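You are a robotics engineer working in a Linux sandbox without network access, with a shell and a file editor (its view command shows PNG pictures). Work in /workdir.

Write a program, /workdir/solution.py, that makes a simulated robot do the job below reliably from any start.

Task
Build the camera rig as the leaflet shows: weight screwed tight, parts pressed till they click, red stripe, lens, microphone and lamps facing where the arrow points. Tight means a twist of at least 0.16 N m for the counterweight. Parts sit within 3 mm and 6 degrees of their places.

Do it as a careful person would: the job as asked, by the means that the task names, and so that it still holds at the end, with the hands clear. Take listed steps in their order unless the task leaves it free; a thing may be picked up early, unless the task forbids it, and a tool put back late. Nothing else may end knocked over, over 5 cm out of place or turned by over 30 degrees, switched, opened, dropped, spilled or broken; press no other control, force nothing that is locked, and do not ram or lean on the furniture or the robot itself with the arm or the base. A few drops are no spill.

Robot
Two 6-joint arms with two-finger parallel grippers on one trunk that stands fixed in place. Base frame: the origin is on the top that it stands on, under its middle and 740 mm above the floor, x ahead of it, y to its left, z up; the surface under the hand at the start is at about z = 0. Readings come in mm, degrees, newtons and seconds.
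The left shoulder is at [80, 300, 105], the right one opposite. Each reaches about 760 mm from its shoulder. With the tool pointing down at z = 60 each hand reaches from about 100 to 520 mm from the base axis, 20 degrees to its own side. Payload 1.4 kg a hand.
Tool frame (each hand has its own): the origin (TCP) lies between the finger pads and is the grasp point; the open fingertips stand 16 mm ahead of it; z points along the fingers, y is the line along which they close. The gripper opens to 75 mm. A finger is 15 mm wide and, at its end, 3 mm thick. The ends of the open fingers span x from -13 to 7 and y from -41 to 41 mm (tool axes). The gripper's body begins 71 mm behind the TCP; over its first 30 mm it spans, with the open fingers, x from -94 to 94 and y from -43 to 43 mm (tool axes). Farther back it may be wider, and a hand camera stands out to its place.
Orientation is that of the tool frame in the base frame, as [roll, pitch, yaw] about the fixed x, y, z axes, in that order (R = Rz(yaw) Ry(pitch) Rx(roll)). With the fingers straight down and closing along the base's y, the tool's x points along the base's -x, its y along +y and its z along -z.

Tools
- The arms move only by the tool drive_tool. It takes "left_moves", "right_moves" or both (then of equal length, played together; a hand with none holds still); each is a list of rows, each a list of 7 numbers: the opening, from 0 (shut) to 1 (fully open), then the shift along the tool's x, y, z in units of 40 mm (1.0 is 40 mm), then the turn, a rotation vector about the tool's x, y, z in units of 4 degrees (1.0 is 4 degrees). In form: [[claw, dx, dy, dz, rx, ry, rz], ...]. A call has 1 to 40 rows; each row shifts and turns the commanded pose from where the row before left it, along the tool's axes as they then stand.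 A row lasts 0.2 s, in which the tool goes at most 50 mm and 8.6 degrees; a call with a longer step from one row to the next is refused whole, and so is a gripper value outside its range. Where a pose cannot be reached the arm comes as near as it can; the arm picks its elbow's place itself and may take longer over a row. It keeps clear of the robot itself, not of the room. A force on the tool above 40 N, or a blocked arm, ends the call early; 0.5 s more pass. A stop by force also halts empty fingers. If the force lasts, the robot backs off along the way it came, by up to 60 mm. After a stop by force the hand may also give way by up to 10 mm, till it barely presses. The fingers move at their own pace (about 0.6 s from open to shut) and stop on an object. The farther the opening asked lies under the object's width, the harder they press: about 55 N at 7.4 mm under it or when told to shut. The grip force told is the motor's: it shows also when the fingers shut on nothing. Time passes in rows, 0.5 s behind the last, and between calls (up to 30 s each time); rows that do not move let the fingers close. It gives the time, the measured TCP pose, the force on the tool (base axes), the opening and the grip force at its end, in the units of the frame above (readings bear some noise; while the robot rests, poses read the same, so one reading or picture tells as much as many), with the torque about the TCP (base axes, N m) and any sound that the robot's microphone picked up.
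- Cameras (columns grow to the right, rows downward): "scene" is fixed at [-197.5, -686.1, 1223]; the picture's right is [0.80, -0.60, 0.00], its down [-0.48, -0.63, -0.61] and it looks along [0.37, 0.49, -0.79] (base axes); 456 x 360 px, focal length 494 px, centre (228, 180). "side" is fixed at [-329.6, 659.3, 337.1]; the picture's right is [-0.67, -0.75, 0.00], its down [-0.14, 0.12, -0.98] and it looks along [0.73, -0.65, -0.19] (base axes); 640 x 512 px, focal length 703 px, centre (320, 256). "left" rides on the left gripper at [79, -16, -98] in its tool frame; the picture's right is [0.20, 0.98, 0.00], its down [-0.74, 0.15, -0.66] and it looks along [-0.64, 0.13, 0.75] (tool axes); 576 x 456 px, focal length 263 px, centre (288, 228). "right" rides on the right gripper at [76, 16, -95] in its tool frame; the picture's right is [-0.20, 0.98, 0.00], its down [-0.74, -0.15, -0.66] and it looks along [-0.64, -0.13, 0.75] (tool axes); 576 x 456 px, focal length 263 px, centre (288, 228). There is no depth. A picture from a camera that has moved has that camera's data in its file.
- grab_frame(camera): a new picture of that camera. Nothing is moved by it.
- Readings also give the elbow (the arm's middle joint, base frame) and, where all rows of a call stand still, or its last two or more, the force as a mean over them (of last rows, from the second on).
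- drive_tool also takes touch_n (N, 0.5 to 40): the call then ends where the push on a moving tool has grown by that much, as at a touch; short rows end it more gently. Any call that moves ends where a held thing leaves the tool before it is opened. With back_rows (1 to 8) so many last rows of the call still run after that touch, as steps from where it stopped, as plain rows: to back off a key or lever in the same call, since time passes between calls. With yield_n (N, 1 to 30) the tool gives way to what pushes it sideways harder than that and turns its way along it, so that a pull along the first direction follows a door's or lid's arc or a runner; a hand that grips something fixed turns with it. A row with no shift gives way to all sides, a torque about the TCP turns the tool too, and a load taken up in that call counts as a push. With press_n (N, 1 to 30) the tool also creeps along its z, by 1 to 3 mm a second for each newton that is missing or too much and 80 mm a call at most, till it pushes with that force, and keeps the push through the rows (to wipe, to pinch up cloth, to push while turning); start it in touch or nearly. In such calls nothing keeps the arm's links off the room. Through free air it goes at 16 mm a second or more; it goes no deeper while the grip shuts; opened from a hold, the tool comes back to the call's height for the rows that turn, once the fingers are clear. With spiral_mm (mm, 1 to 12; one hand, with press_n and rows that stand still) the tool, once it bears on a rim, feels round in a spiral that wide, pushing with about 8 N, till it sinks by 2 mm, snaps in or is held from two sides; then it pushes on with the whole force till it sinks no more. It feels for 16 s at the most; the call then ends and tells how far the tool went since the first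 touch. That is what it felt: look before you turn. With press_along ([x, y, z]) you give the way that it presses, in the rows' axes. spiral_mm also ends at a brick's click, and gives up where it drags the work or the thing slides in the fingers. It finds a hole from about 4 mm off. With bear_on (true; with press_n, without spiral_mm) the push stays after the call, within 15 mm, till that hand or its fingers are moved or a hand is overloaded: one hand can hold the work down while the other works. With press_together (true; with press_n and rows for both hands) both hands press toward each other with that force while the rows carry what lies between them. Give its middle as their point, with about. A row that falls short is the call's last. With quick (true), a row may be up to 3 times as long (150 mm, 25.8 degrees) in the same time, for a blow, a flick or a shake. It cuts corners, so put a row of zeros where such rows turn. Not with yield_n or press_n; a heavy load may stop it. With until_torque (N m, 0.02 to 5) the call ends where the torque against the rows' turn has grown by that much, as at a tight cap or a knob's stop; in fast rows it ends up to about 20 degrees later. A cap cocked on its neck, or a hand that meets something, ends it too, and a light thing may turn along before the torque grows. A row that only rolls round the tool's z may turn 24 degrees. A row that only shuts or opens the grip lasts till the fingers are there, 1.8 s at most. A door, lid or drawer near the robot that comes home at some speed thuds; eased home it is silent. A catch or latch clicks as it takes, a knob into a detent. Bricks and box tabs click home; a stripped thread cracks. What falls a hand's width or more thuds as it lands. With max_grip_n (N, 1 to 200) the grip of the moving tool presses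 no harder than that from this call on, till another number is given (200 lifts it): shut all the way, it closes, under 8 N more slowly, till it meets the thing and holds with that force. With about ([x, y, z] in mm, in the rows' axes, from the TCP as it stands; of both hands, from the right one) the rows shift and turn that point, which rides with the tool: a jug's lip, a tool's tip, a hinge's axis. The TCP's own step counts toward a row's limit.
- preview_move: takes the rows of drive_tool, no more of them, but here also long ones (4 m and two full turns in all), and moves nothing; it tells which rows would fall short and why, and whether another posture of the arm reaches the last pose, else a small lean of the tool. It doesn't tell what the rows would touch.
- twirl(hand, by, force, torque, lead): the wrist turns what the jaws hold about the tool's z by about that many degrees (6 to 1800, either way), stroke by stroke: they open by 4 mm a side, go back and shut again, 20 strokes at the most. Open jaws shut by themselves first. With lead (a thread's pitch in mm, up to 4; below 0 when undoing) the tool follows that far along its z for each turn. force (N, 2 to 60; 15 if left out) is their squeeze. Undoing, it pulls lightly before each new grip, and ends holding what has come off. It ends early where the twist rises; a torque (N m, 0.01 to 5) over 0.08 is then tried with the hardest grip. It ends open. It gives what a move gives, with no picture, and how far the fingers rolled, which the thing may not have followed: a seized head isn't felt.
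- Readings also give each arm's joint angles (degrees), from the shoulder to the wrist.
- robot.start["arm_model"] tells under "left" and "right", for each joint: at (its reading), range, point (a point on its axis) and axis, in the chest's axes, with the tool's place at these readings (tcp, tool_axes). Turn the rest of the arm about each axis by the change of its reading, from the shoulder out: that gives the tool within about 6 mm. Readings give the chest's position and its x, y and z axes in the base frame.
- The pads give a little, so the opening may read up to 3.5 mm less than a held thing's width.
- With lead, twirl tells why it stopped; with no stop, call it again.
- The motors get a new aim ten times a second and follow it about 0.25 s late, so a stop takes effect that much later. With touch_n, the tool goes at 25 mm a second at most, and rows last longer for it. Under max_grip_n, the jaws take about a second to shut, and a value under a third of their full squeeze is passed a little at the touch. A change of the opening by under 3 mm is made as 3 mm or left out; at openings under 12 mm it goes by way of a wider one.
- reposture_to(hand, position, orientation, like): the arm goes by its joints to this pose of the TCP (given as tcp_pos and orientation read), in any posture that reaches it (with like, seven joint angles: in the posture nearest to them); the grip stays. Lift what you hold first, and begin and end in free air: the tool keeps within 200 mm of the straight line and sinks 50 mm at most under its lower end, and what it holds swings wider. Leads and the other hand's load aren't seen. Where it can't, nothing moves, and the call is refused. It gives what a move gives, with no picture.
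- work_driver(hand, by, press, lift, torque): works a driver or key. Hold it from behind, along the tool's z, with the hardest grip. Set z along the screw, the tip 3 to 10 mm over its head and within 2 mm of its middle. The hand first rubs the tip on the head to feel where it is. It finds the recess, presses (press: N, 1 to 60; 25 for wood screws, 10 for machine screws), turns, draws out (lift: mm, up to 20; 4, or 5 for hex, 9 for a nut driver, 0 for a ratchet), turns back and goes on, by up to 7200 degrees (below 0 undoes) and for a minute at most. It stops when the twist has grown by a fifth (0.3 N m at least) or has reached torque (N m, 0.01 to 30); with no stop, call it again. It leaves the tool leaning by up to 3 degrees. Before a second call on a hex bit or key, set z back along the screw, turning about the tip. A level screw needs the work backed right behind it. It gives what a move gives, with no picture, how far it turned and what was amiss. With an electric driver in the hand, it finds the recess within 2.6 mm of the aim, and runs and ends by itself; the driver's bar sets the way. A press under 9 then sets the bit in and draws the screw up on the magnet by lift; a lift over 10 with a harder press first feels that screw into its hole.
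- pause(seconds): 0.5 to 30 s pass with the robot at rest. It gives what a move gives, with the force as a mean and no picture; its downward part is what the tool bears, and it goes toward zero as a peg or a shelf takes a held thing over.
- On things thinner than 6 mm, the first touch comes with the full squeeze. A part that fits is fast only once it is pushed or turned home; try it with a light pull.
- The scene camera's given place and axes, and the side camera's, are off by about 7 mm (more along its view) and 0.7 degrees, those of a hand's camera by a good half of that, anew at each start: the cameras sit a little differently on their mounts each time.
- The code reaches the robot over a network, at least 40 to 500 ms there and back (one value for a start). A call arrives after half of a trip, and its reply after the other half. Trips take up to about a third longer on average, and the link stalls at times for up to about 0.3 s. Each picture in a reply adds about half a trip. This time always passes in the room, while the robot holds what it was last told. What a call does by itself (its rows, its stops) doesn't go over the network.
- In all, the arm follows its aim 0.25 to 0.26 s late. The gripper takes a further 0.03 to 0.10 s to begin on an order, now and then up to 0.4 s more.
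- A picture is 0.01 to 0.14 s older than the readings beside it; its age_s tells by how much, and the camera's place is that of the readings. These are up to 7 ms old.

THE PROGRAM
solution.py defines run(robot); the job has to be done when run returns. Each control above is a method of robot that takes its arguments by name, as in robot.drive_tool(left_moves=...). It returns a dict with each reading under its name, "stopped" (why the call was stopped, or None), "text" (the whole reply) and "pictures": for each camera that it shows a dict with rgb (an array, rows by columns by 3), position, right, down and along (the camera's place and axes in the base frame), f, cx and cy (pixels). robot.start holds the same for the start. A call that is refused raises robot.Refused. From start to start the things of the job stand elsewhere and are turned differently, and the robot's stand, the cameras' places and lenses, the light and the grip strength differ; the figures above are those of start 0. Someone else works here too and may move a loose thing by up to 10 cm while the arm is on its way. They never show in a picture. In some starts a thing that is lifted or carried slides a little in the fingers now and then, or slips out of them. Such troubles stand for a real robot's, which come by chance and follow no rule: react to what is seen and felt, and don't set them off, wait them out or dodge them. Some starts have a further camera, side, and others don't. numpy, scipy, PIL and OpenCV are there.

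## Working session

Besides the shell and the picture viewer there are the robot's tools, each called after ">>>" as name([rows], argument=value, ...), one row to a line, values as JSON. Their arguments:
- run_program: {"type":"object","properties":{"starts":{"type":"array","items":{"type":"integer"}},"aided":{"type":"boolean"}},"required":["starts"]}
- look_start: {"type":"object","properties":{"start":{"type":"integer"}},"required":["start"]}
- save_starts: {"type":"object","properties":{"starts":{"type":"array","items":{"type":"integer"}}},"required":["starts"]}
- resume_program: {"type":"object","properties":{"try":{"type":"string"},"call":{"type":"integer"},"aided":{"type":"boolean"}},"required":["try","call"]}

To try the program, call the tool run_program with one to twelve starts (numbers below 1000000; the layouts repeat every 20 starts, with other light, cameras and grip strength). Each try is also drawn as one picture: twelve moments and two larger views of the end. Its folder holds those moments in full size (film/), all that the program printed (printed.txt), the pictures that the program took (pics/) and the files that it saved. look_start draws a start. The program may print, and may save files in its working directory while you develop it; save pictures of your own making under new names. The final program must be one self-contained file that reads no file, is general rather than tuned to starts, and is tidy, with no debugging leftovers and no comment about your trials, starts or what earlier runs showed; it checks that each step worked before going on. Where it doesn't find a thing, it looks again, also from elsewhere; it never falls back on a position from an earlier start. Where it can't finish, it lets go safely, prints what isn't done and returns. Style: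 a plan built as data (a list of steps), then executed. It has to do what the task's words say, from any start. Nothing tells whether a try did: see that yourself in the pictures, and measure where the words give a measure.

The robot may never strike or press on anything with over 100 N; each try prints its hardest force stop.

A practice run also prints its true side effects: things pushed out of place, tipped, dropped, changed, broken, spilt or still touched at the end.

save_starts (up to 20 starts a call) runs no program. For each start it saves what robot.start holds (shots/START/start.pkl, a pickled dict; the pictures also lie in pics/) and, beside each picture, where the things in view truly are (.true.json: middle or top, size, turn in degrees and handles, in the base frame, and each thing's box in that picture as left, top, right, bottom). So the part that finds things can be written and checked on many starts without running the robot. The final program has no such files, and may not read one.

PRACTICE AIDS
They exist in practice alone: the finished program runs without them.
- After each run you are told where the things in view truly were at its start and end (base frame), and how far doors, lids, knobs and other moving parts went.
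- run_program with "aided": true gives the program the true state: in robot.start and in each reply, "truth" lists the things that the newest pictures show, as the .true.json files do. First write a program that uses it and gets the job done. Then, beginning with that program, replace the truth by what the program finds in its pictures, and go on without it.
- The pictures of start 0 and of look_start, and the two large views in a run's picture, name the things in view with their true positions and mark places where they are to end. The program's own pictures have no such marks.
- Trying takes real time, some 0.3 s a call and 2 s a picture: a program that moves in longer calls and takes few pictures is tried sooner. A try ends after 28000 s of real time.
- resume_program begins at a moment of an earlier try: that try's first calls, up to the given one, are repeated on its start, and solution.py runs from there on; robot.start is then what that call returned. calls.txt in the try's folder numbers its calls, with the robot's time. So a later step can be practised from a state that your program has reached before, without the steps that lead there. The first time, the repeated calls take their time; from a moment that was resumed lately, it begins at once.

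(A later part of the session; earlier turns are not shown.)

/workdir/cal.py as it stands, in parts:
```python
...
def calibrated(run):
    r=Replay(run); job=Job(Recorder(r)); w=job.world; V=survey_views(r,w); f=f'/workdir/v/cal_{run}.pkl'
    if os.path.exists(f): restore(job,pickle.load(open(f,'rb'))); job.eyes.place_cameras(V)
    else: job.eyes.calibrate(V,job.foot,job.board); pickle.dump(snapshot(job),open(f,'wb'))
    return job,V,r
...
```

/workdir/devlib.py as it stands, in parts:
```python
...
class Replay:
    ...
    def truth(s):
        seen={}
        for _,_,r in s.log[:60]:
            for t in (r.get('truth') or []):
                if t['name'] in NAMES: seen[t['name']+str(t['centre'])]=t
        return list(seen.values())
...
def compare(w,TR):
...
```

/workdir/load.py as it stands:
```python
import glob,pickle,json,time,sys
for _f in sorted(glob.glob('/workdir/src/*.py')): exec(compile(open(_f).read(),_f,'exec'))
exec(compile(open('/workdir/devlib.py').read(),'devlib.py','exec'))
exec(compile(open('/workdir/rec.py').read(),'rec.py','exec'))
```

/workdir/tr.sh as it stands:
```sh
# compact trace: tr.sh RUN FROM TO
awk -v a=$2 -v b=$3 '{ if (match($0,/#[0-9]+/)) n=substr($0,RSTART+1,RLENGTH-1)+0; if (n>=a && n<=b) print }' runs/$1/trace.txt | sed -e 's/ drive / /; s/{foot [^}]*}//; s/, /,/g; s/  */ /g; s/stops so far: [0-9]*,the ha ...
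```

>>> run_program(starts=[105,107,110,111,112,113,114,115,116,117,118,119], aided=true)

```text
start 105: the program ran to its end; ended at 98 s after 40 calls; force stops 0; side effects: none; picture: runs/017_start105/film.png
truly, at the start (base frame, mm): rig foot middle [319.0, 13.0, 28.0], turned -90.0 degrees; lamp filter middle [275.0, -277.0, 49.0], turned -90.0 degrees; lamp filter middle [325.0, -277.0, 49.0], turned -90.0 degrees; counterweight middle [190.0, -137.0, 22.0], turned 107.0 degrees; column middle [268.0, 153.0, 65.0], turned -90.0 degrees; cross rail middle [466.0, 13.0, 24.0], turned -90.0 degrees; camera middle [256.0, 241.0, 47.0], turned -42.0 degrees; microphone middle [418.0, 339.0, 33.0], turned -112.0 degrees; video lamp middle [430.0, -222.0, 58.0], turned -26.0 degrees; video lamp middle [484.0, -319.0, 58.0], turned -127.0 degrees; filter stand middle [300.0, -277.0, 18.0], turned -90.0 degrees; green napkin middle [434.0, -478.0, 20.0], its own corners [[363.0, -566.0, 6.0], [509.0, -558.0, 6.0], [512.0, -422.0, 7.0], [354.0, -428.0, 5.0]], 27% lying open; camera rig leaflet middle [623.0, 260.0, 133.0], turned -90.0 degrees; napkin tub middle [433.0, -545.0, 30.0], turned -90.0 degrees; towel tub middle [433.0, 575.0, 30.0], turned -90.0 degrees; blue tea towel middle [437.0, 577.0, 20.0], its own corners [[512.0, 485.0, 12.0], [474.0, 681.0, 5.0], [358.0, 675.0, 22.0], [354.0, 484.0, 44.0]], 25% lying open
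truly, at the end (base frame, mm): rig foot middle [319.0, 13.0, 28.0], turned -90.0 degrees; lamp filter middle [275.0, -277.0, 49.0], turned -90.0 degrees; lamp filter middle [325.0, -277.0, 49.0], turned -90.0 degrees; counterweight middle [190.0, -137.0, 22.0], turned 107.0 degrees; column middle [268.0, 153.0, 65.0], turned -90.0 degrees; cross rail middle [466.0, 13.0, 24.0], turned -90.0 degrees; camera middle [256.0, 241.0, 47.0], turned -42.0 degrees; microphone middle [418.0, 339.0, 33.0], turned -112.0 degrees; video lamp middle [430.0, -222.0, 58.0], turned -26.0 degrees; video lamp middle [484.0, -319.0, 58.0], turned -127.0 degrees; green napkin middle [434.0, -478.0, 20.0], its own corners [[363.0, -566.0, 6.0], [509.0, -558.0, 6.0], [512.0, -422.0, 7.0], [354.0, -428.0, 5.0]], 27% lying open; napkin tub middle [433.0, -545.0, 30.0], turned -90.0 degrees; towel tub middle [433.0, 575.0, 30.0], turned -90.0 degrees; blue tea towel middle [437.0, 577.0, 20.0], its own corners [[512.0, 485.0, 12.0], [474.0, 681.0, 5.0], [358.0, 675.0, 22.0], [354.0, 484.0, 44.0]], 25% lying open; red napkin middle [433.0, -611.0, 20.0], its own corners [[355.0, -664.0, 23.0], [513.0, -670.0, 7.0], [512.0, -547.0, 5.0], [358.0, -548.0, 10.0]], 24% lying open; filter stand middle [300.0, -277.0, 18.0], turned -90.0 degrees
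calls 40 cpu 19 wall 123

start 107: the program ran to its end; ended at 92 s after 40 calls; force stops 0; side effects: none; picture: runs/017_start107/film.png
truly, at the start (base frame, mm): rig foot middle [318.0, 30.0, 28.0], turned -90.0 degrees; lamp filter middle [273.0, -260.0, 49.0], turned -90.0 degrees; lamp filter middle [323.0, -260.0, 49.0], turned -90.0 degrees; counterweight middle [256.0, -98.0, 26.0], turned -168.0 degrees; column middle [268.0, 170.0, 65.0], turned -90.0 degrees; cross rail middle [476.0, 116.0, 24.0], turned -95.0 degrees; camera middle [246.0, 258.0, 47.0], turned -98.0 degrees; microphone middle [403.0, 316.0, 33.0], turned -44.0 degrees; video lamp middle [454.0, -201.0, 58.0], turned -58.0 degrees; video lamp middle [403.0, -288.0, 58.0], turned 51.0 degrees; filter stand middle [298.0, -260.0, 18.0], turned -90.0 degrees; green napkin middle [434.0, -478.0, 20.0], its own corners [[363.0, -566.0, 6.0], [509.0, -558.0, 6.0], [512.0, -422.0, 7.0], [354.0, -428.0, 5.0]], 27% lying open; camera rig leaflet middle [623.0, 260.0, 133.0], turned -90.0 degrees; napkin tub middle [433.0, -545.0, 30.0], turned -90.0 degrees; prep board middle [353.0, 30.0, 5.0], turned -90.0 degrees; towel tub middle [433.0, 575.0, 30.0], turned -90.0 degrees
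truly, at the end (base frame, mm): rig foot middle [318.0, 30.0, 28.0], turned -90.0 degrees; lamp filter middle [273.0, -260.0, 49.0], turned -90.0 degrees; lamp filter middle [323.0, -260.0, 49.0], turned -90.0 degrees; counterweight middle [256.0, -98.0, 26.0], turned -168.0 degrees; column middle [268.0, 170.0, 65.0], turned -90.0 degrees; cross rail middle [476.0, 116.0, 24.0], turned -95.0 degrees; camera middle [246.0, 258.0, 47.0], turned -98.0 degrees; microphone middle [403.0, 316.0, 33.0], turned -44.0 degrees; video lamp middle [454.0, -201.0, 58.0], turned -58.0 degrees; video lamp middle [403.0, -288.0, 58.0], turned 51.0 degrees; green napkin middle [434.0, -478.0, 20.0], its own corners [[363.0, -566.0, 6.0], [509.0, -558.0, 6.0], [512.0, -422.0, 7.0], [354.0, -428.0, 5.0]], 27% lying open; napkin tub middle [433.0, -545.0, 30.0], turned -90.0 degrees; towel tub middle [433.0, 575.0, 30.0], turned -90.0 degrees; blue tea towel middle [437.0, 577.0, 20.0], its own corners [[512.0, 485.0, 12.0], [474.0, 681.0, 5.0], [358.0, 675.0, 22.0], [354.0, 484.0, 44.0]], 25% lying open; filter stand middle [298.0, -260.0, 18.0], turned -90.0 degrees; red napkin middle [433.0, -611.0, 20.0], its own corners [[355.0, -664.0, 23.0], [513.0, -670.0, 7.0], [512.0, -547.0, 5.0], [358.0, -548.0, 10.0]], 24% lying open
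calls 40 cpu 18 wall 96

start 110: the program ran to its end; ended at 104 s after 40 calls; force stops 0; side effects: none; picture: runs/017_start110/film.png
truly, at the start (base frame, mm): rig foot middle [317.0, 16.0, 28.0], turned -90.0 degrees; lamp filter middle [273.0, -274.0, 49.0], turned -90.0 degrees; lamp filter middle [323.0, -274.0, 49.0], turned -90.0 degrees; counterweight middle [195.0, -123.0, 24.0], turned 21.0 degrees; column middle [267.0, 156.0, 65.0], turned -90.0 degrees; cross rail middle [464.0, 17.0, 24.0], turned -90.0 degrees; camera middle [279.0, 253.0, 47.0], turned 109.0 degrees; microphone middle [444.0, 304.0, 33.0], turned 127.0 degrees; video lamp middle [402.0, -291.0, 58.0], turned -58.0 degrees; video lamp middle [523.0, -266.0, 54.0], turned 48.0 degrees; filter stand middle [298.0, -274.0, 18.0], turned -90.0 degrees; green napkin middle [434.0, -478.0, 20.0], its own corners [[363.0, -566.0, 6.0], [509.0, -558.0, 6.0], [512.0, -422.0, 7.0], [354.0, -428.0, 5.0]], 27% lying open; camera rig leaflet middle [623.0, 260.0, 133.0], turned -90.0 degrees; napkin tub middle [433.0, -545.0, 30.0], turned -90.0 degrees; towel tub middle [433.0, 575.0, 30.0], turned -90.0 degrees; blue tea towel middle [437.0, 577.0, 20.0], its own corners [[512.0, 485.0, 12.0], [474.0, 681.0, 5.0], [358.0, 675.0, 22.0], [354.0, 484.0, 44.0]], 25% lying open
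truly, at the end (base frame, mm): rig foot middle [317.0, 16.0, 28.0], turned -90.0 degrees; lamp filter middle [273.0, -274.0, 49.0], turned -90.0 degrees; lamp filter middle [323.0, -274.0, 49.0], turned -90.0 degrees; counterweight middle [195.0, -123.0, 24.0], turned 21.0 degrees; column middle [267.0, 156.0, 65.0], turned -90.0 degrees; cross rail middle [464.0, 17.0, 24.0], turned -90.0 degrees; camera middle [279.0, 253.0, 47.0], turned 109.0 degrees; microphone middle [444.0, 304.0, 33.0], turned 127.0 degrees; video lamp middle [402.0, -291.0, 58.0], turned -58.0 degrees; video lamp middle [523.0, -266.0, 54.0], turned 48.0 degrees; green napkin middle [434.0, -478.0, 20.0], its own corners [[363.0, -566.0, 6.0], [509.0, -558.0, 6.0], [512.0, -422.0, 7.0], [354.0, -428.0, 5.0]], 27% lying open; napkin tub middle [433.0, -545.0, 30.0], turned -90.0 degrees; towel tub middle [433.0, 575.0, 30.0], turned -90.0 degrees; blue tea towel middle [437.0, 577.0, 20.0], its own corners [[512.0, 485.0, 12.0], [474.0, 681.0, 5.0], [358.0, 675.0, 22.0], [354.0, 484.0, 44.0]], 25% lying open; red napkin middle [433.0, -611.0, 20.0], its own corners [[355.0, -664.0, 23.0], [513.0, -670.0, 7.0], [512.0, -547.0, 5.0], [358.0, -548.0, 10.0]], 24% lying open; filter stand middle [298.0, -274.0, 18.0], turned -90.0 degrees
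calls 40 cpu 18 wall 100

start 111: the program ran to its end; ended at 111 s after 40 calls; force stops 0; side effects: none; picture: runs/017_start111/film.png
truly, at the start (base frame, mm): rig foot middle [318.0, -70.0, 28.0], turned -90.0 degrees; lamp filter middle [273.0, -360.0, 49.0], turned -90.0 degrees; lamp filter middle [323.0, -360.0, 49.0], turned -90.0 degrees; counterweight middle [196.0, -205.0, 24.0], turned -164.0 degrees; column middle [268.0, 70.0, 65.0], turned -90.0 degrees; cross rail middle [465.0, -70.0, 24.0], turned -90.0 degrees; camera middle [213.0, 181.0, 47.0], turned 148.0 degrees; microphone middle [428.0, 257.0, 33.0], turned -68.0 degrees; video lamp middle [499.0, -371.0, 58.0], turned -97.0 degrees; video lamp middle [440.0, -329.0, 58.0], turned -92.0 degrees; filter stand middle [298.0, -360.0, 18.0], turned -90.0 degrees; towel tub middle [433.0, 475.0, 30.0], turned -90.0 degrees; blue tea towel middle [437.0, 477.0, 20.0], its own corners [[512.0, 385.0, 12.0], [474.0, 581.0, 5.0], [358.0, 575.0, 22.0], [354.0, 384.0, 44.0]], 25% lying open; prep board middle [353.0, -70.0, 5.0], turned -90.0 degrees; orange t-shirt middle [641.0, -225.0, 40.0], its own corners (two of the hem, then the upper outer ends) [[661.0, -175.0, 5.0], [657.0, -240.0, 6.0], [662.0, -310.0, 5.0], [600.0, -159.0, 5.0]], the middle of its top edge [649.0, -277.0, 52.0], 17% lying open; camera rig leaflet middle [629.0, 147.0, 133.0], turned -91.0 degrees
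truly, at the end (base frame, mm): rig foot middle [318.0, -70.0, 28.0], turned -90.0 degrees; lamp filter middle [273.0, -360.0, 49.0], turned -90.0 degrees; lamp filter middle [323.0, -360.0, 49.0], turned -90.0 degrees; counterweight middle [196.0, -205.0, 24.0], turned -164.0 degrees; column middle [268.0, 70.0, 65.0], turned -90.0 degrees; cross rail middle [465.0, -70.0, 24.0], turned -90.0 degrees; camera middle [213.0, 181.0, 47.0], turned 148.0 degrees; microphone middle [428.0, 257.0, 33.0], turned -68.0 degrees; video lamp middle [499.0, -371.0, 58.0], turned -97.0 degrees; video lamp middle [440.0, -329.0, 58.0], turned -92.0 degrees; filter stand middle [298.0, -360.0, 18.0], turned -90.0 degrees; blue tea towel middle [437.0, 477.0, 20.0], its own corners [[512.0, 385.0, 12.0], [474.0, 581.0, 5.0], [358.0, 575.0, 22.0], [354.0, 384.0, 44.0]], 25% lying open; towel tub middle [433.0, 475.0, 30.0], turned -90.0 degrees; green napkin middle [434.0, -578.0, 20.0], its own corners [[363.0, -666.0, 6.0], [509.0, -658.0, 6.0], [512.0, -522.0, 7.0], [354.0, -528.0, 5.0]], 27% lying open; napkin tub middle [433.0, -645.0, 30.0], turned -90.0 degrees; red napkin middle [433.0, -711.0, 20.0], its own corners [[355.0, -764.0, 23.0], [513.0, -770.0, 7.0], [512.0, -647.0, 5.0], [358.0, -648.0, 10.0]], 24% lying open
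calls 40 cpu 17 wall 98

start 112: the program ran to its end; ended at 95 s after 40 calls; force stops 0; side effects: none; picture: runs/017_start112/film.png
truly, at the start (base frame, mm): rig foot middle [318.0, -70.0, 28.0], turned -90.0 degrees; lamp filter middle [273.0, -360.0, 49.0], turned -90.0 degrees; lamp filter middle [323.0, -360.0, 49.0], turned -90.0 degrees; counterweight middle [252.0, -211.0, 26.0], turned -32.0 degrees; column middle [268.0, 70.0, 65.0], turned -90.0 degrees; cross rail middle [465.0, -70.0, 24.0], turned -90.0 degrees; camera middle [195.0, 196.0, 47.0], turned -98.0 degrees; microphone middle [393.0, 237.0, 33.0], turned -175.0 degrees; video lamp middle [488.0, -331.0, 58.0], turned 176.0 degrees; video lamp middle [602.0, -403.0, 14.0], turned -103.0 degrees; filter stand middle [298.0, -360.0, 18.0], turned -90.0 degrees; towel tub middle [433.0, 475.0, 30.0], turned -90.0 degrees; blue tea towel middle [437.0, 477.0, 20.0], its own corners [[512.0, 385.0, 12.0], [474.0, 581.0, 5.0], [358.0, 575.0, 22.0], [354.0, 384.0, 44.0]], 25% lying open; prep board middle [353.0, -70.0, 5.0], turned -90.0 degrees; camera rig leaflet middle [634.0, 164.0, 133.0], turned -91.0 degrees; orange t-shirt middle [641.0, -224.0, 40.0], its own corners (two of the hem, then the upper outer ends) [[662.0, -174.0, 5.0], [657.0, -239.0, 6.0], [662.0, -309.0, 5.0], [600.0, -157.0, 5.0]], the middle of its top edge [649.0, -279.0, 46.0], 17% lying open
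truly, at the end (base frame, mm): rig foot middle [318.0, -70.0, 28.0], turned -90.0 degrees; lamp filter middle [273.0, -360.0, 49.0], turned -90.0 degrees; lamp filter middle [323.0, -360.0, 49.0], turned -90.0 degrees; counterweight middle [252.0, -211.0, 26.0], turned -32.0 degrees; column middle [268.0, 70.0, 65.0], turned -90.0 degrees; cross rail middle [465.0, -70.0, 24.0], turned -90.0 degrees; camera middle [195.0, 196.0, 47.0], turned -98.0 degrees; microphone middle [393.0, 237.0, 33.0], turned -175.0 degrees; video lamp middle [488.0, -331.0, 58.0], turned 176.0 degrees; video lamp middle [602.0, -403.0, 14.0], turned -103.0 degrees; filter stand middle [298.0, -360.0, 18.0], turned -90.0 degrees; blue tea towel middle [437.0, 477.0, 20.0], its own corners [[512.0, 385.0, 12.0], [474.0, 581.0, 5.0], [358.0, 575.0, 22.0], [354.0, 384.0, 44.0]], 25% lying open; towel tub middle [433.0, 475.0, 30.0], turned -90.0 degrees; green napkin middle [434.0, -578.0, 20.0], its own corners [[363.0, -666.0, 6.0], [509.0, -658.0, 6.0], [512.0, -522.0, 7.0], [354.0, -528.0, 5.0]], 27% lying open; napkin tub middle [433.0, -645.0, 30.0], turned -90.0 degrees; red napkin middle [433.0, -711.0, 20.0], its own corners [[355.0, -764.0, 23.0], [513.0, -770.0, 7.0], [512.0, -647.0, 5.0], [358.0, -648.0, 10.0]], 24% lying open
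calls 40 cpu 18 wall 104

start 113: the program ran to its end; ended at 103 s after 40 calls; force stops 0; side effects: none; picture: runs/017_start113/film.png
truly, at the start (base frame, mm): rig foot middle [318.0, 30.0, 28.0], turned -90.0 degrees; lamp filter middle [273.0, -260.0, 49.0], turned -90.0 degrees; lamp filter middle [323.0, -260.0, 49.0], turned -90.0 degrees; column middle [268.0, 170.0, 65.0], turned -90.0 degrees; cross rail middle [465.0, 30.0, 24.0], turned -90.0 degrees; camera middle [268.0, 298.0, 47.0], turned 122.0 degrees; microphone middle [450.0, 329.0, 33.0], turned 130.0 degrees; video lamp middle [528.0, -262.0, 48.0], turned -75.0 degrees; video lamp middle [444.0, -338.0, 58.0], turned 25.0 degrees; filter stand middle [298.0, -260.0, 18.0], turned -90.0 degrees; green napkin middle [434.0, -478.0, 20.0], its own corners [[363.0, -566.0, 6.0], [509.0, -558.0, 6.0], [512.0, -422.0, 7.0], [354.0, -428.0, 5.0]], 27% lying open; camera rig leaflet middle [623.0, 260.0, 133.0], turned -90.0 degrees; napkin tub middle [433.0, -545.0, 30.0], turned -90.0 degrees; prep board middle [353.0, 30.0, 5.0], turned -90.0 degrees; towel tub middle [433.0, 575.0, 30.0], turned -90.0 degrees; blue tea towel middle [437.0, 577.0, 20.0], its own corners [[512.0, 485.0, 12.0], [474.0, 681.0, 5.0], [358.0, 675.0, 22.0], [354.0, 484.0, 44.0]], 25% lying open
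truly, at the end (base frame, mm): rig foot middle [318.0, 30.0, 28.0], turned -90.0 degrees; lamp filter middle [273.0, -260.0, 49.0], turned -90.0 degrees; lamp filter middle [323.0, -260.0, 49.0], turned -90.0 degrees; counterweight middle [299.0, -90.0, 26.0], turned 150.0 degrees; column middle [268.0, 170.0, 65.0], turned -90.0 degrees; cross rail middle [465.0, 30.0, 24.0], turned -90.0 degrees; camera middle [268.0, 298.0, 47.0], turned 122.0 degrees; microphone middle [450.0, 329.0, 33.0], turned 130.0 degrees; video lamp middle [528.0, -262.0, 48.0], turned -75.0 degrees; video lamp middle [444.0, -338.0, 58.0], turned 25.0 degrees; green napkin middle [434.0, -478.0, 20.0], its own corners [[363.0, -566.0, 6.0], [509.0, -558.0, 6.0], [512.0, -422.0, 7.0], [354.0, -428.0, 5.0]], 27% lying open; towel tub middle [433.0, 575.0, 30.0], turned -90.0 degrees; blue tea towel middle [437.0, 577.0, 20.0], its own corners [[512.0, 485.0, 12.0], [474.0, 681.0, 5.0], [358.0, 675.0, 22.0], [354.0, 484.0, 44.0]], 25% lying open; napkin tub middle [433.0, -545.0, 30.0], turned -90.0 degrees; red napkin middle [433.0, -611.0, 20.0], its own corners [[355.0, -664.0, 23.0], [513.0, -670.0, 7.0], [512.0, -547.0, 5.0], [358.0, -548.0, 10.0]], 24% lying open; filter stand middle [298.0, -260.0, 18.0], turned -90.0 degrees
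calls 40 cpu 18 wall 107

start 114: the program ran to its end; ended at 92 s after 40 calls; force stops 0; side effects: none; picture: runs/017_start114/film.png
truly, at the start (base frame, mm): rig foot middle [268.0, -20.0, 28.0], turned -90.0 degrees; lamp filter middle [223.0, -310.0, 49.0], turned -90.0 degrees; lamp filter middle [273.0, -310.0, 49.0], turned -90.0 degrees; counterweight middle [188.0, -165.0, 26.0], turned 149.0 degrees; column middle [218.0, 120.0, 65.0], turned -90.0 degrees; cross rail middle [415.0, -20.0, 24.0], turned -90.0 degrees; camera middle [188.0, 236.0, 47.0], turned 171.0 degrees; microphone middle [313.0, 283.0, 33.0], turned -25.0 degrees; video lamp middle [257.0, -152.0, 58.0], turned -80.0 degrees; video lamp middle [439.0, -352.0, 58.0], turned -15.0 degrees; filter stand middle [248.0, -310.0, 18.0], turned -90.0 degrees; camera rig leaflet middle [573.0, 210.0, 133.0], turned -90.0 degrees; orange t-shirt middle [591.0, -175.0, 40.0], its own corners (two of the hem, then the upper outer ends) [[611.0, -125.0, 5.0], [607.0, -190.0, 6.0], [612.0, -260.0, 5.0], [550.0, -109.0, 5.0]], the middle of its top edge [599.0, -227.0, 52.0], 17% lying open; laundry tub middle [596.0, -175.0, 35.0], turned -90.0 degrees; blue tea towel middle [387.0, 527.0, 20.0], its own corners [[462.0, 435.0, 12.0], [424.0, 631.0, 5.0], [308.0, 625.0, 22.0], [304.0, 434.0, 44.0]], 25% lying open; towel tub middle [383.0, 525.0, 30.0], turned -90.0 degrees
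truly, at the end (base frame, mm): rig foot middle [268.0, -20.0, 28.0], turned -90.0 degrees; lamp filter middle [223.0, -310.0, 49.0], turned -90.0 degrees; lamp filter middle [273.0, -310.0, 49.0], turned -90.0 degrees; counterweight middle [188.0, -165.0, 26.0], turned 149.0 degrees; column middle [218.0, 120.0, 65.0], turned -90.0 degrees; cross rail middle [415.0, -20.0, 24.0], turned -90.0 degrees; camera middle [188.0, 236.0, 47.0], turned 171.0 degrees; microphone middle [313.0, 283.0, 33.0], turned -25.0 degrees; video lamp middle [257.0, -152.0, 58.0], turned -80.0 degrees; video lamp middle [439.0, -352.0, 58.0], turned -15.0 degrees; green napkin middle [384.0, -528.0, 20.0], its own corners [[313.0, -616.0, 6.0], [459.0, -608.0, 6.0], [462.0, -472.0, 7.0], [304.0, -478.0, 5.0]], 27% lying open; blue tea towel middle [387.0, 527.0, 20.0], its own corners [[462.0, 435.0, 12.0], [424.0, 631.0, 5.0], [308.0, 625.0, 22.0], [304.0, 434.0, 44.0]], 25% lying open; towel tub middle [383.0, 525.0, 30.0], turned -90.0 degrees; filter stand middle [248.0, -310.0, 18.0], turned -90.0 degrees; napkin tub middle [383.0, -595.0, 30.0], turned -90.0 degrees; red napkin middle [383.0, -661.0, 20.0], its own corners [[305.0, -714.0, 23.0], [463.0, -720.0, 7.0], [462.0, -597.0, 5.0], [308.0, -598.0, 10.0]], 24% lying open
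calls 40 cpu 18 wall 103

start 115: the program ran to its end; ended at 104 s after 40 calls; force stops 0; side effects: none; picture: runs/017_start115/film.png
truly, at the start (base frame, mm): rig foot middle [318.0, -70.0, 28.0], turned -90.0 degrees; lamp filter middle [273.0, -360.0, 49.0], turned -90.0 degrees; lamp filter middle [323.0, -360.0, 49.0], turned -90.0 degrees; counterweight middle [246.0, -242.0, 26.0], turned -81.0 degrees; column middle [268.0, 70.0, 65.0], turned -90.0 degrees; cross rail middle [472.0, -101.0, 24.0], turned 101.0 degrees; camera middle [157.0, 116.0, 37.0], turned -75.0 degrees; microphone middle [461.0, 207.0, 33.0], turned 163.0 degrees; video lamp middle [377.0, -304.0, 58.0], turned -73.0 degrees; video lamp middle [445.0, -435.0, 58.0], turned 43.0 degrees; filter stand middle [298.0, -360.0, 18.0], turned -90.0 degrees; towel tub middle [433.0, 475.0, 30.0], turned -90.0 degrees; blue tea towel middle [437.0, 477.0, 20.0], its own corners [[512.0, 385.0, 12.0], [474.0, 581.0, 5.0], [358.0, 575.0, 22.0], [354.0, 384.0, 44.0]], 25% lying open; camera rig leaflet middle [623.0, 160.0, 133.0], turned -90.0 degrees; prep board middle [353.0, -70.0, 5.0], turned -90.0 degrees; orange t-shirt middle [641.0, -225.0, 40.0], its own corners (two of the hem, then the upper outer ends) [[661.0, -175.0, 5.0], [657.0, -240.0, 6.0], [662.0, -310.0, 5.0], [600.0, -159.0, 5.0]], the middle of its top edge [649.0, -277.0, 52.0], 17% lying open
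truly, at the end (base frame, mm): rig foot middle [318.0, -70.0, 28.0], turned -90.0 degrees; lamp filter middle [273.0, -360.0, 49.0], turned -90.0 degrees; lamp filter middle [323.0, -360.0, 49.0], turned -90.0 degrees; counterweight middle [246.0, -242.0, 26.0], turned -81.0 degrees; column middle [268.0, 70.0, 65.0], turned -90.0 degrees; cross rail middle [472.0, -101.0, 24.0], turned 101.0 degrees; camera middle [157.0, 116.0, 37.0], turned -75.0 degrees; microphone middle [461.0, 207.0, 33.0], turned 163.0 degrees; video lamp middle [377.0, -304.0, 58.0], turned -73.0 degrees; video lamp middle [445.0, -435.0, 58.0], turned 43.0 degrees; filter stand middle [298.0, -360.0, 18.0], turned -90.0 degrees; blue tea towel middle [437.0, 477.0, 20.0], its own corners [[512.0, 385.0, 12.0], [474.0, 581.0, 5.0], [358.0, 575.0, 22.0], [354.0, 384.0, 44.0]], 25% lying open; towel tub middle [433.0, 475.0, 30.0], turned -90.0 degrees; green napkin middle [434.0, -578.0, 20.0], its own corners [[363.0, -666.0, 6.0], [509.0, -658.0, 6.0], [512.0, -522.0, 7.0], [354.0, -528.0, 5.0]], 27% lying open; napkin tub middle [433.0, -645.0, 30.0], turned -90.0 degrees; red napkin middle [433.0, -711.0, 20.0], its own corners [[355.0, -764.0, 23.0], [513.0, -770.0, 7.0], [512.0, -647.0, 5.0], [358.0, -648.0, 10.0]], 24% lying open
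calls 40 cpu 18 wall 109

start 116: the program ran to its end; ended at 95 s after 40 calls; force stops 0; side effects: none; picture: runs/017_start116/film.png
truly, at the start (base frame, mm): rig foot middle [318.0, -170.0, 28.0], turned -90.0 degrees; lamp filter middle [273.0, -460.0, 49.0], turned -90.0 degrees; lamp filter middle [323.0, -460.0, 49.0], turned -90.0 degrees; counterweight middle [278.0, -325.0, 26.0], turned -172.0 degrees; column middle [268.0, -30.0, 65.0], turned -90.0 degrees; cross rail middle [453.0, -122.0, 24.0], turned 91.0 degrees; camera middle [219.0, 66.0, 47.0], turned -160.0 degrees; microphone middle [337.0, 48.0, 33.0], turned -161.0 degrees; video lamp middle [403.0, -538.0, 58.0], turned -154.0 degrees; video lamp middle [530.0, -445.0, 48.0], turned 95.0 degrees; blue tea towel middle [437.0, 377.0, 20.0], its own corners [[512.0, 285.0, 12.0], [474.0, 481.0, 5.0], [358.0, 475.0, 22.0], [354.0, 284.0, 44.0]], 25% lying open; towel tub middle [433.0, 375.0, 30.0], turned -90.0 degrees; filter stand middle [298.0, -460.0, 18.0], turned -90.0 degrees; green napkin middle [434.0, -678.0, 20.0], its own corners [[363.0, -766.0, 6.0], [509.0, -758.0, 6.0], [512.0, -622.0, 7.0], [354.0, -628.0, 5.0]], 27% lying open; camera rig leaflet middle [637.0, 57.0, 133.0], turned -90.0 degrees; napkin tub middle [433.0, -745.0, 30.0], turned -90.0 degrees
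truly, at the end (base frame, mm): rig foot middle [318.0, -170.0, 28.0], turned -90.0 degrees; lamp filter middle [273.0, -460.0, 49.0], turned -90.0 degrees; lamp filter middle [323.0, -460.0, 49.0], turned -90.0 degrees; counterweight middle [278.0, -325.0, 26.0], turned -172.0 degrees; column middle [268.0, -30.0, 65.0], turned -90.0 degrees; cross rail middle [453.0, -122.0, 24.0], turned 91.0 degrees; camera middle [219.0, 66.0, 47.0], turned -160.0 degrees; microphone middle [337.0, 48.0, 33.0], turned -161.0 degrees; video lamp middle [403.0, -538.0, 58.0], turned -154.0 degrees; video lamp middle [530.0, -445.0, 48.0], turned 95.0 degrees; filter stand middle [298.0, -460.0, 18.0], turned -90.0 degrees; blue tea towel middle [437.0, 377.0, 20.0], its own corners [[512.0, 285.0, 12.0], [474.0, 481.0, 5.0], [358.0, 475.0, 22.0], [354.0, 284.0, 44.0]], 25% lying open; towel tub middle [433.0, 375.0, 30.0], turned -90.0 degrees; green napkin middle [434.0, -678.0, 20.0], its own corners [[363.0, -766.0, 6.0], [509.0, -758.0, 6.0], [512.0, -622.0, 7.0], [354.0, -628.0, 5.0]], 27% lying open; napkin tub middle [433.0, -745.0, 30.0], turned -90.0 degrees; prep board middle [353.0, -170.0, 5.0], turned -90.0 degrees
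calls 40 cpu 19 wall 120

start 117: the program ran to its end; ended at 93 s after 40 calls; force stops 0; side effects: none; picture: runs/017_start117/film.png
truly, at the start (base frame, mm): rig foot middle [318.0, 30.0, 28.0], turned -90.0 degrees; lamp filter middle [273.0, -260.0, 49.0], turned -90.0 degrees; lamp filter middle [323.0, -260.0, 49.0], turned -90.0 degrees; counterweight middle [305.0, -134.0, 26.0], turned 109.0 degrees; column middle [268.0, 170.0, 65.0], turned -90.0 degrees; cross rail middle [465.0, 30.0, 24.0], turned -90.0 degrees; camera middle [262.0, 237.0, 47.0], turned 2.0 degrees; microphone middle [400.0, 343.0, 33.0], turned -27.0 degrees; video lamp middle [473.0, -199.0, 58.0], turned 40.0 degrees; video lamp middle [495.0, -281.0, 58.0], turned 55.0 degrees; filter stand middle [298.0, -260.0, 18.0], turned -90.0 degrees; green napkin middle [434.0, -478.0, 20.0], its own corners [[363.0, -566.0, 6.0], [509.0, -558.0, 6.0], [512.0, -422.0, 7.0], [354.0, -428.0, 5.0]], 27% lying open; camera rig leaflet middle [623.0, 260.0, 133.0], turned -90.0 degrees; napkin tub middle [433.0, -545.0, 30.0], turned -90.0 degrees; prep board middle [353.0, 30.0, 5.0], turned -90.0 degrees; towel tub middle [433.0, 575.0, 30.0], turned -90.0 degrees
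truly, at the end (base frame, mm): rig foot middle [318.0, 30.0, 28.0], turned -90.0 degrees; lamp filter middle [273.0, -260.0, 49.0], turned -90.0 degrees; lamp filter middle [323.0, -260.0, 49.0], turned -90.0 degrees; counterweight middle [305.0, -134.0, 26.0], turned 109.0 degrees; column middle [268.0, 170.0, 65.0], turned -90.0 degrees; cross rail middle [465.0, 30.0, 24.0], turned -90.0 degrees; camera middle [262.0, 237.0, 47.0], turned 2.0 degrees; microphone middle [400.0, 343.0, 33.0], turned -27.0 degrees; video lamp middle [473.0, -199.0, 58.0], turned 40.0 degrees; video lamp middle [495.0, -281.0, 58.0], turned 55.0 degrees; green napkin middle [434.0, -478.0, 20.0], its own corners [[363.0, -566.0, 6.0], [509.0, -558.0, 6.0], [512.0, -422.0, 7.0], [354.0, -428.0, 5.0]], 27% lying open; napkin tub middle [433.0, -545.0, 30.0], turned -90.0 degrees; towel tub middle [433.0, 575.0, 30.0], turned -90.0 degrees; blue tea towel middle [437.0, 577.0, 20.0], its own corners [[512.0, 485.0, 12.0], [474.0, 681.0, 5.0], [358.0, 675.0, 22.0], [354.0, 484.0, 44.0]], 25% lying open; red napkin middle [433.0, -611.0, 20.0], its own corners [[355.0, -664.0, 23.0], [513.0, -670.0, 7.0], [512.0, -547.0, 5.0], [358.0, -548.0, 10.0]], 24% lying open; filter stand middle [298.0, -260.0, 18.0], turned -90.0 degrees
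calls 40 cpu 19 wall 122

start 118: the program ran to its end; ended at 99 s after 40 calls; force stops 0; side effects: none; picture: runs/017_start118/film.png
truly, at the start (base frame, mm): rig foot middle [325.0, -168.0, 28.0], turned -90.0 degrees; lamp filter middle [279.0, -457.0, 49.0], turned -90.0 degrees; lamp filter middle [329.0, -458.0, 49.0], turned -90.0 degrees; counterweight middle [242.0, -311.0, 26.0], turned 28.0 degrees; column middle [275.0, -27.0, 65.0], turned -90.0 degrees; cross rail middle [472.0, -168.0, 24.0], turned -90.0 degrees; camera middle [220.0, 67.0, 47.0], turned -14.0 degrees; microphone middle [344.0, 87.0, 33.0], turned -117.0 degrees; video lamp middle [396.0, -516.0, 58.0], turned 75.0 degrees; video lamp middle [596.0, -511.0, 35.0], turned -59.0 degrees; blue tea towel middle [437.0, 377.0, 20.0], its own corners [[512.0, 285.0, 12.0], [474.0, 481.0, 5.0], [358.0, 475.0, 22.0], [354.0, 284.0, 44.0]], 25% lying open; towel tub middle [433.0, 375.0, 30.0], turned -90.0 degrees; filter stand middle [304.0, -458.0, 18.0], turned -90.0 degrees; green napkin middle [434.0, -678.0, 20.0], its own corners [[363.0, -766.0, 6.0], [509.0, -758.0, 6.0], [512.0, -622.0, 7.0], [354.0, -628.0, 5.0]], 27% lying open; camera rig leaflet middle [632.0, 55.0, 133.0], turned -90.0 degrees; napkin tub middle [433.0, -745.0, 30.0], turned -90.0 degrees
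truly, at the end (base frame, mm): rig foot middle [325.0, -168.0, 28.0], turned -90.0 degrees; lamp filter middle [279.0, -457.0, 49.0], turned -90.0 degrees; lamp filter middle [329.0, -458.0, 49.0], turned -90.0 degrees; counterweight middle [242.0, -311.0, 26.0], turned 28.0 degrees; column middle [275.0, -27.0, 65.0], turned -90.0 degrees; cross rail middle [472.0, -168.0, 24.0], turned -90.0 degrees; camera middle [220.0, 67.0, 47.0], turned -14.0 degrees; microphone middle [344.0, 87.0, 33.0], turned -117.0 degrees; video lamp middle [396.0, -516.0, 58.0], turned 75.0 degrees; video lamp middle [596.0, -511.0, 35.0], turned -59.0 degrees; filter stand middle [304.0, -458.0, 18.0], turned -90.0 degrees; blue tea towel middle [437.0, 377.0, 20.0], its own corners [[512.0, 285.0, 12.0], [474.0, 481.0, 5.0], [358.0, 475.0, 22.0], [354.0, 284.0, 44.0]], 25% lying open; towel tub middle [433.0, 375.0, 30.0], turned -90.0 degrees; green napkin middle [434.0, -678.0, 20.0], its own corners [[363.0, -766.0, 6.0], [509.0, -758.0, 6.0], [512.0, -622.0, 7.0], [354.0, -628.0, 5.0]], 27% lying open; napkin tub middle [433.0, -745.0, 30.0], turned -90.0 degrees; prep board middle [360.0, -168.0, 5.0], turned -90.0 degrees
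calls 40 cpu 18 wall 96

start 119: the program ran to its end; ended at 112 s after 40 calls; force stops 0; side effects: none; picture: runs/017_start119/film.png
truly, at the start (base frame, mm): rig foot middle [318.0, -20.0, 28.0], turned -90.0 degrees; lamp filter middle [273.0, -310.0, 49.0], turned -90.0 degrees; lamp filter middle [323.0, -310.0, 49.0], turned -90.0 degrees; counterweight middle [291.0, -187.0, 26.0], turned 16.0 degrees; column middle [268.0, 120.0, 65.0], turned -90.0 degrees; cross rail middle [465.0, -20.0, 24.0], turned -90.0 degrees; camera middle [255.0, 259.0, 47.0], turned 173.0 degrees; microphone middle [449.0, 228.0, 33.0], turned -13.0 degrees; video lamp middle [423.0, -262.0, 58.0], turned -48.0 degrees; video lamp middle [526.0, -389.0, 48.0], turned -41.0 degrees; filter stand middle [298.0, -310.0, 18.0], turned -90.0 degrees; camera rig leaflet middle [628.0, 193.0, 133.0], turned -90.0 degrees; green napkin middle [434.0, -528.0, 20.0], its own corners [[363.0, -616.0, 6.0], [509.0, -608.0, 6.0], [512.0, -472.0, 7.0], [354.0, -478.0, 5.0]], 27% lying open; towel tub middle [433.0, 525.0, 30.0], turned -90.0 degrees; blue tea towel middle [437.0, 527.0, 20.0], its own corners [[512.0, 435.0, 12.0], [474.0, 631.0, 5.0], [358.0, 625.0, 22.0], [354.0, 434.0, 44.0]], 25% lying open; orange t-shirt middle [641.0, -175.0, 40.0], its own corners (two of the hem, then the upper outer ends) [[661.0, -125.0, 5.0], [657.0, -190.0, 6.0], [662.0, -260.0, 5.0], [600.0, -109.0, 5.0]], the middle of its top edge [649.0, -227.0, 52.0], 17% lying open
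truly, at the end (base frame, mm): rig foot middle [318.0, -20.0, 28.0], turned -90.0 degrees; lamp filter middle [273.0, -310.0, 49.0], turned -90.0 degrees; lamp filter middle [323.0, -310.0, 49.0], turned -90.0 degrees; counterweight middle [291.0, -187.0, 26.0], turned 16.0 degrees; column middle [268.0, 120.0, 65.0], turned -90.0 degrees; cross rail middle [465.0, -20.0, 24.0], turned -90.0 degrees; camera middle [255.0, 259.0, 47.0], turned 173.0 degrees; microphone middle [449.0, 228.0, 33.0], turned -13.0 degrees; video lamp middle [423.0, -262.0, 58.0], turned -48.0 degrees; video lamp middle [526.0, -389.0, 48.0], turned -41.0 degrees; filter stand middle [298.0, -310.0, 18.0], turned -90.0 degrees; green napkin middle [434.0, -528.0, 20.0], its own corners [[363.0, -616.0, 6.0], [509.0, -608.0, 6.0], [512.0, -472.0, 7.0], [354.0, -478.0, 5.0]], 27% lying open; blue tea towel middle [437.0, 527.0, 20.0], its own corners [[512.0, 435.0, 12.0], [474.0, 631.0, 5.0], [358.0, 625.0, 22.0], [354.0, 434.0, 44.0]], 25% lying open; towel tub middle [433.0, 525.0, 30.0], turned -90.0 degrees; napkin tub middle [433.0, -595.0, 30.0], turned -90.0 degrees; red napkin middle [433.0, -661.0, 20.0], its own corners [[355.0, -714.0, 23.0], [513.0, -720.0, 7.0], [512.0, -597.0, 5.0], [358.0, -598.0, 10.0]], 24% lying open
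calls 40 cpu 19 wall 132
```

```bash
cd /workdir; nproc; free -g | head -2; ls runs/016_start100 runs/017_start110 | head -30; cat > sets.sh <<'E'
ALL="016_start100 016_start101 016_start102 016_start103 016_start104 017_start105 016_start106 017_start107 016_start108 016_start109 017_start110 017_start111 017_start112 017_start113 017_start114 017_start115 017_start116 017_start117 017_start118 017_start119 007_start0 007_start3 008_start1 015_start1 015_start2"
export OMP_NUM_THREADS=1 OPENBLAS_NUM_THREADS=1
E
cat > t34.py <<'E'
from cal import *
cv2.setNumThreads(1)
for run in sys.argv[1:]:
    t=time.time(); job,V,r=calibrated(run); print(run,'%.0f'%(time.time()-t),compare(job.world,r.truth()),flush=True)
E
. ./sets.sh; python t34.py 016_start100; (echo $ALL | xargs -n 3 -P 2 python t34.py > v/t34.txt 2>&1 &)
```

```text
2
               total        used        free      shared  buff/cache   available
Mem:               3           0           3           0           0           3
runs/016_start100:
calls.txt
checks.pkl
ck_40.pkl
film
film.png
log.pkl
pics
printed.txt
solution.py
trace.txt

runs/017_start110:
calls.txt
checks.pkl
film
film.png
log.pkl
pics
printed.txt
solution.py
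trace.txt
016_start100 11 foot:1.1 boar:0.1 stand:MISSING
```

```bash
cd /workdir; grep -n "STEP\|SETBACK" runs/015_start2/trace.txt | cut -c1-130 | head -50
```

```text
1:STEP find parts #0
61:STEP mount counterweight #72
76:SETBACK #80 Setback('the weight slipped out of the fingers')
124:STEP mount counterweight #124
165:STEP tighten counterweight #146
310:STEP press column #244
363:STEP press cross rail #278
427:SETBACK #324 Miss('the rail did not click')
428:STEP press cross rail #324
484:STEP press camera #360
579:SETBACK #432 Miss('the camera did not click')
580:STEP press camera #432
661:SETBACK #498 Miss('the camera did not click')
662:STEP press camera #498
752:SETBACK #570 Miss('the camera did not click')
753:STEP press camera #570
839:SETBACK #641 Miss('the camera did not click')
840:STEP press camera #641
904:SETBACK #693 Miss('the camera did not click')
905:STEP press camera #693
956:STEP press microphone #727
1054:STEP press first lamp #784
1103:STEP press second lamp #814
1161:STEP slide first filter #847
1225:SETBACK #893 Setback('the first filter did not stay at its seat')
1270:STEP slide first filter #934
1321:SETBACK #967 Setback('the stand is not where it was')
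1363:STEP slide first filter #1005
1505:SETBACK #1099 Miss('the filter did not go into its slot')
1506:STEP slide first filter #1099
1627:SETBACK #1166 Miss('the filter did not go into its slot')
1628:STEP slide first filter #1166
1673:SETBACK #1190 Setback('the right arm did not get where it was sent')
1678:SETBACK #1193 Setback('the right arm did not get where it was sent')
1683:SETBACK #1196 Setback('the right arm did not get where it was sent')
```

```bash
cd /workdir; bash tr.sh 015_start2 372 432 170 | grep -v "look" | awk 'NR<16 || NR%3==0' | head -40; echo; bash tr.sh 015_start2 700 727 170 | grep -v look | tail -22
```

```text
 #372 r 17 [282.2,-181.6,203.3] F [2.4,-2.3,0.6] o 0.0  {came 283 -53 214 y-91 t13} 
 CHECK foot moved [-0.1,-0.0,0.0,-0.0,0.0,-0.0] est [320.8,-54.0,27.1,-0.1,0.1,-89.2] true [322.0,-54.0,28.0] y -89.0 t 0
 CHECK camera moved [-2.1,-5.0,-4.3,-8.1,3.5,-0.5] est [281.5,-52.1,214.5,-12.1,1.8,-91.2] true [283.0,-53.0,214.0] y -91.0 t 13
 LEG line_up camera left grip 1 tilt 38 cost 0.9 last #374
 #375 r 17 [229.8,-505.8,231.5] F [-0.6,0.4,-2.0] o 0.0  {came 283 -53 214 y-91 t13} 
 #376 l 4 [266.9,-57.6,212.8] F [1.2,-6.3,-0.6] o 49.2  {came 286 -52 210 y-91 t3} 
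 #377 r 17 [279.8,-182.5,205.8] F [-3.9,2.4,-2.4] o 0.0  {came 286 -51 210 y-91 t3} 
 CHECK foot moved [0.0,0.0,0.0,-0.0,-0.0,0.0] est [320.9,-54.0,27.1,-0.1,0.1,-89.2] true [322.0,-54.0,28.0] y -89.0 t 0
 CHECK camera moved [-0.4,-0.2,-0.0,-0.2,0.8,0.0] est [284.9,-51.0,210.0,-1.0,1.5,-91.0] true [286.0,-51.0,210.0] y -91.0 t 3
 #380 l 5 [268.5,-60.9,195.8] F [1.0,-3.9,-2.0] o 49.2  {came 288 -55 193 y-90 t1} 
 #381 l 1 [267.7,-58.8,195.1] F [1.0,-4.4,-1.9] o 49.2  {came 287 -53 193 y-90 t1} 
 CHECK camera moved [-0.1,0.0,0.0,-0.0,0.2,-0.0] est [286.0,-52.0,192.7,0.2,-0.1,-90.7] true [287.0,-53.0,193.0] y -90.0 t 1
 #384 l 1 [267.7,-59.8,193.9] F [0.2,6.1,-6.0] o 49.2  {came 287 -53 192 y-90 t1} 
 #385 l 1 [267.3,-59.0,193.9] F [0.8,-5.7,-0.6] o 49.2  {came 287 -53 191 y-90 t1} 
 #386 l 1 [267.4,-59.0,193.7] F [0.6,-2.6,-3.6] o 49.2  {came 287 -53 191 y-90 t1} 
 #389 l 1 [268.0,-58.1,190.8] F [-1.6,4.9,-3.7] o 49.2  {came 286 -52 189 y-90 t1} 
 ENTERED [2.7,-0.1,0.3,7.7,-0.7,1.5] of 8.4
 #394 l 2 [261.5,-61.5,176.0] F [1.2,0.0,10.2] o 49.2  {came 283 -54 179 y-89 t7} 
 #397 l 2 [262.2,-60.7,175.3] F [0.3,2.9,8.9] o 49.2  {came 282 -54 179 y-89 t8} 
 #400 l 2 [261.0,-61.2,174.5] F [1.3,0.6,12.0] o 49.2  {came 282 -54 179 y-89 t8} 
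 #403 l 2 [260.8,-61.7,174.3] F [1.8,2.9,10.8] o 49.2  {came 282 -54 179 y-89 t8} 
 #406 l 2 [260.6,-61.2,173.5] F [-0.2,2.1,14.4] o 49.2  {came 282 -54 179 y-89 t8} 
 #409 l 2 [260.9,-60.5,173.0] F [0.5,-1.7,16.6] o 49.2  {came 282 -54 179 y-89 t8} 
 #412 l 2 [260.9,-60.8,172.2] F [0.3,0.4,17.5] o 49.2  {came 282 -54 179 y-89 t9} 
 #415 l 2 [260.7,-60.6,171.4] F [-0.1,1.7,18.1] o 49.2  {came 281 -54 179 y-89 t9} 
 #418 l 2 [260.9,-59.9,170.4] F [-0.9,0.7,21.7] o 49.2  {came 281 -54 179 y-89 t9} 
 #421 l 2 [259.5,-60.6,166.9] F [0.1,2.8,24.4] o 49.2  {came 281 -54 179 y-89 t10} 
 #424 l 2 [259.2,-60.4,165.0] F [0.3,2.6,21.7] o 49.2  {came 280 -54 179 y-89 t11} 
 #427 l 2 [257.8,-60.7,163.1] F [-0.3,0.1,25.5] o 49.2  {came 279 -54 178 y-89 t13} 
 #430 l 4 [260.2,-61.5,176.6] F [3.3,1.4,2.4] o 49.2  {came 281 -54 180 y-89 t10} 
SETBACK #432 Miss('the camera did not click')

 #709 l 1 [268.2,-60.0,189.3] F [1.2,-3.7,-0.2] o 49.2  {came 286 -53 190 y-90 t2} 
 #710 l 6 [268.5,-59.0,186.5] F [-1.1,-1.8,6.0] o 49.2  {came 286 -52 189 y-90 t2} 
 #711 l 1 [268.5,-59.0,186.8] F [-0.6,-1.7,3.7] o 49.2  {came 286 -52 189 y-90 t2} 
 #712 l 6 {'press_n': 8,'spiral_mm': 4} [270.3,-61.3,178.8] F [-3.31,1.13,7.16] o 49.2 M [0.08,0.11,0.02] went: [2.3,-2.1,-7.7] |  | STOP 6: it sank and bears again,or is
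 ENTERED [2.0,2.5,-0.5,0.7,-1.2,-0.1] of 8.4
 #713 l 2 [269.8,-61.4,178.2] F [1.3,-3.1,6.9] o 49.2  {came 288 -54 181 y-90 t2} 
 #714 l 2 [270.0,-61.2,177.7] F [0.7,-3.2,9.4] o 49.2  {came 288 -54 181 y-90 t2} 
 #715 l 2 [270.1,-61.2,177.0] F [-0.6,-2.2,10.7] o 49.2  {came 288 -54 181 y-90 t2} 
 #716 l 2 [269.9,-61.1,176.6] F [-1.5,-1.3,12.5] o 49.2  {came 288 -54 180 y-90 t2} 
 #717 l 2 [269.7,-61.1,176.6] F [-2.7,-1.3,11.9] o 49.2  {came 288 -54 180 y-90 t2} 
 #718 l 2 [269.8,-61.1,176.3] F [-3.8,0.2,12.9] o 49.2  {came 288 -54 180 y-90 t2} 
 #719 l 2 [269.5,-61.0,175.6] F [-5.2,2.9,11.9] o 49.2  {came 288 -54 180 y-90 t2} 
 #720 l 2 [269.4,-61.3,175.3] F [-6.1,3.9,13.2] o 49.2  {came 288 -54 180 y-90 t3} 
 #721 l 2 [269.3,-61.0,174.8] F [-2.1,-3.0,20.8] o 49.2 heard: snap |  {came 288 -54 180 y-90 t2} 
 #722 l 4 [269.6,-61.5,177.9] F [3.1,-5.8,8.8] o 49.2  {came 288 -54 180 y-90 t1} 
 #723 l 1 [268.7,-61.8,178.1] F [0.42,-0.12,0.09] o 72.0  {came 289 -54 180 y-90 t0} 
 #724 l 3 [270.0,-56.9,194.5] F [-3.0,4.0,-3.4] o 72.0  {came 289 -54 180 y-90 t0} 
 #725 l 4 [266.8,-52.4,231.6] F [1.6,-2.6,2.5] o 72.0  {came 289 -54 180 y-90 t0} 
 CHECK foot moved [0.1,0.7,0.0,-0.0,-0.0,0.2] est [321.2,-53.1,27.5,-0.7,-0.0,-87.8] true [323.0,-54.0,28.0] y -88.0 t 0
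CHECKPOINT #727
STEP press microphone #727
 LEG take microphone left grip 0 tilt 45 cost 4.2 last #727
```

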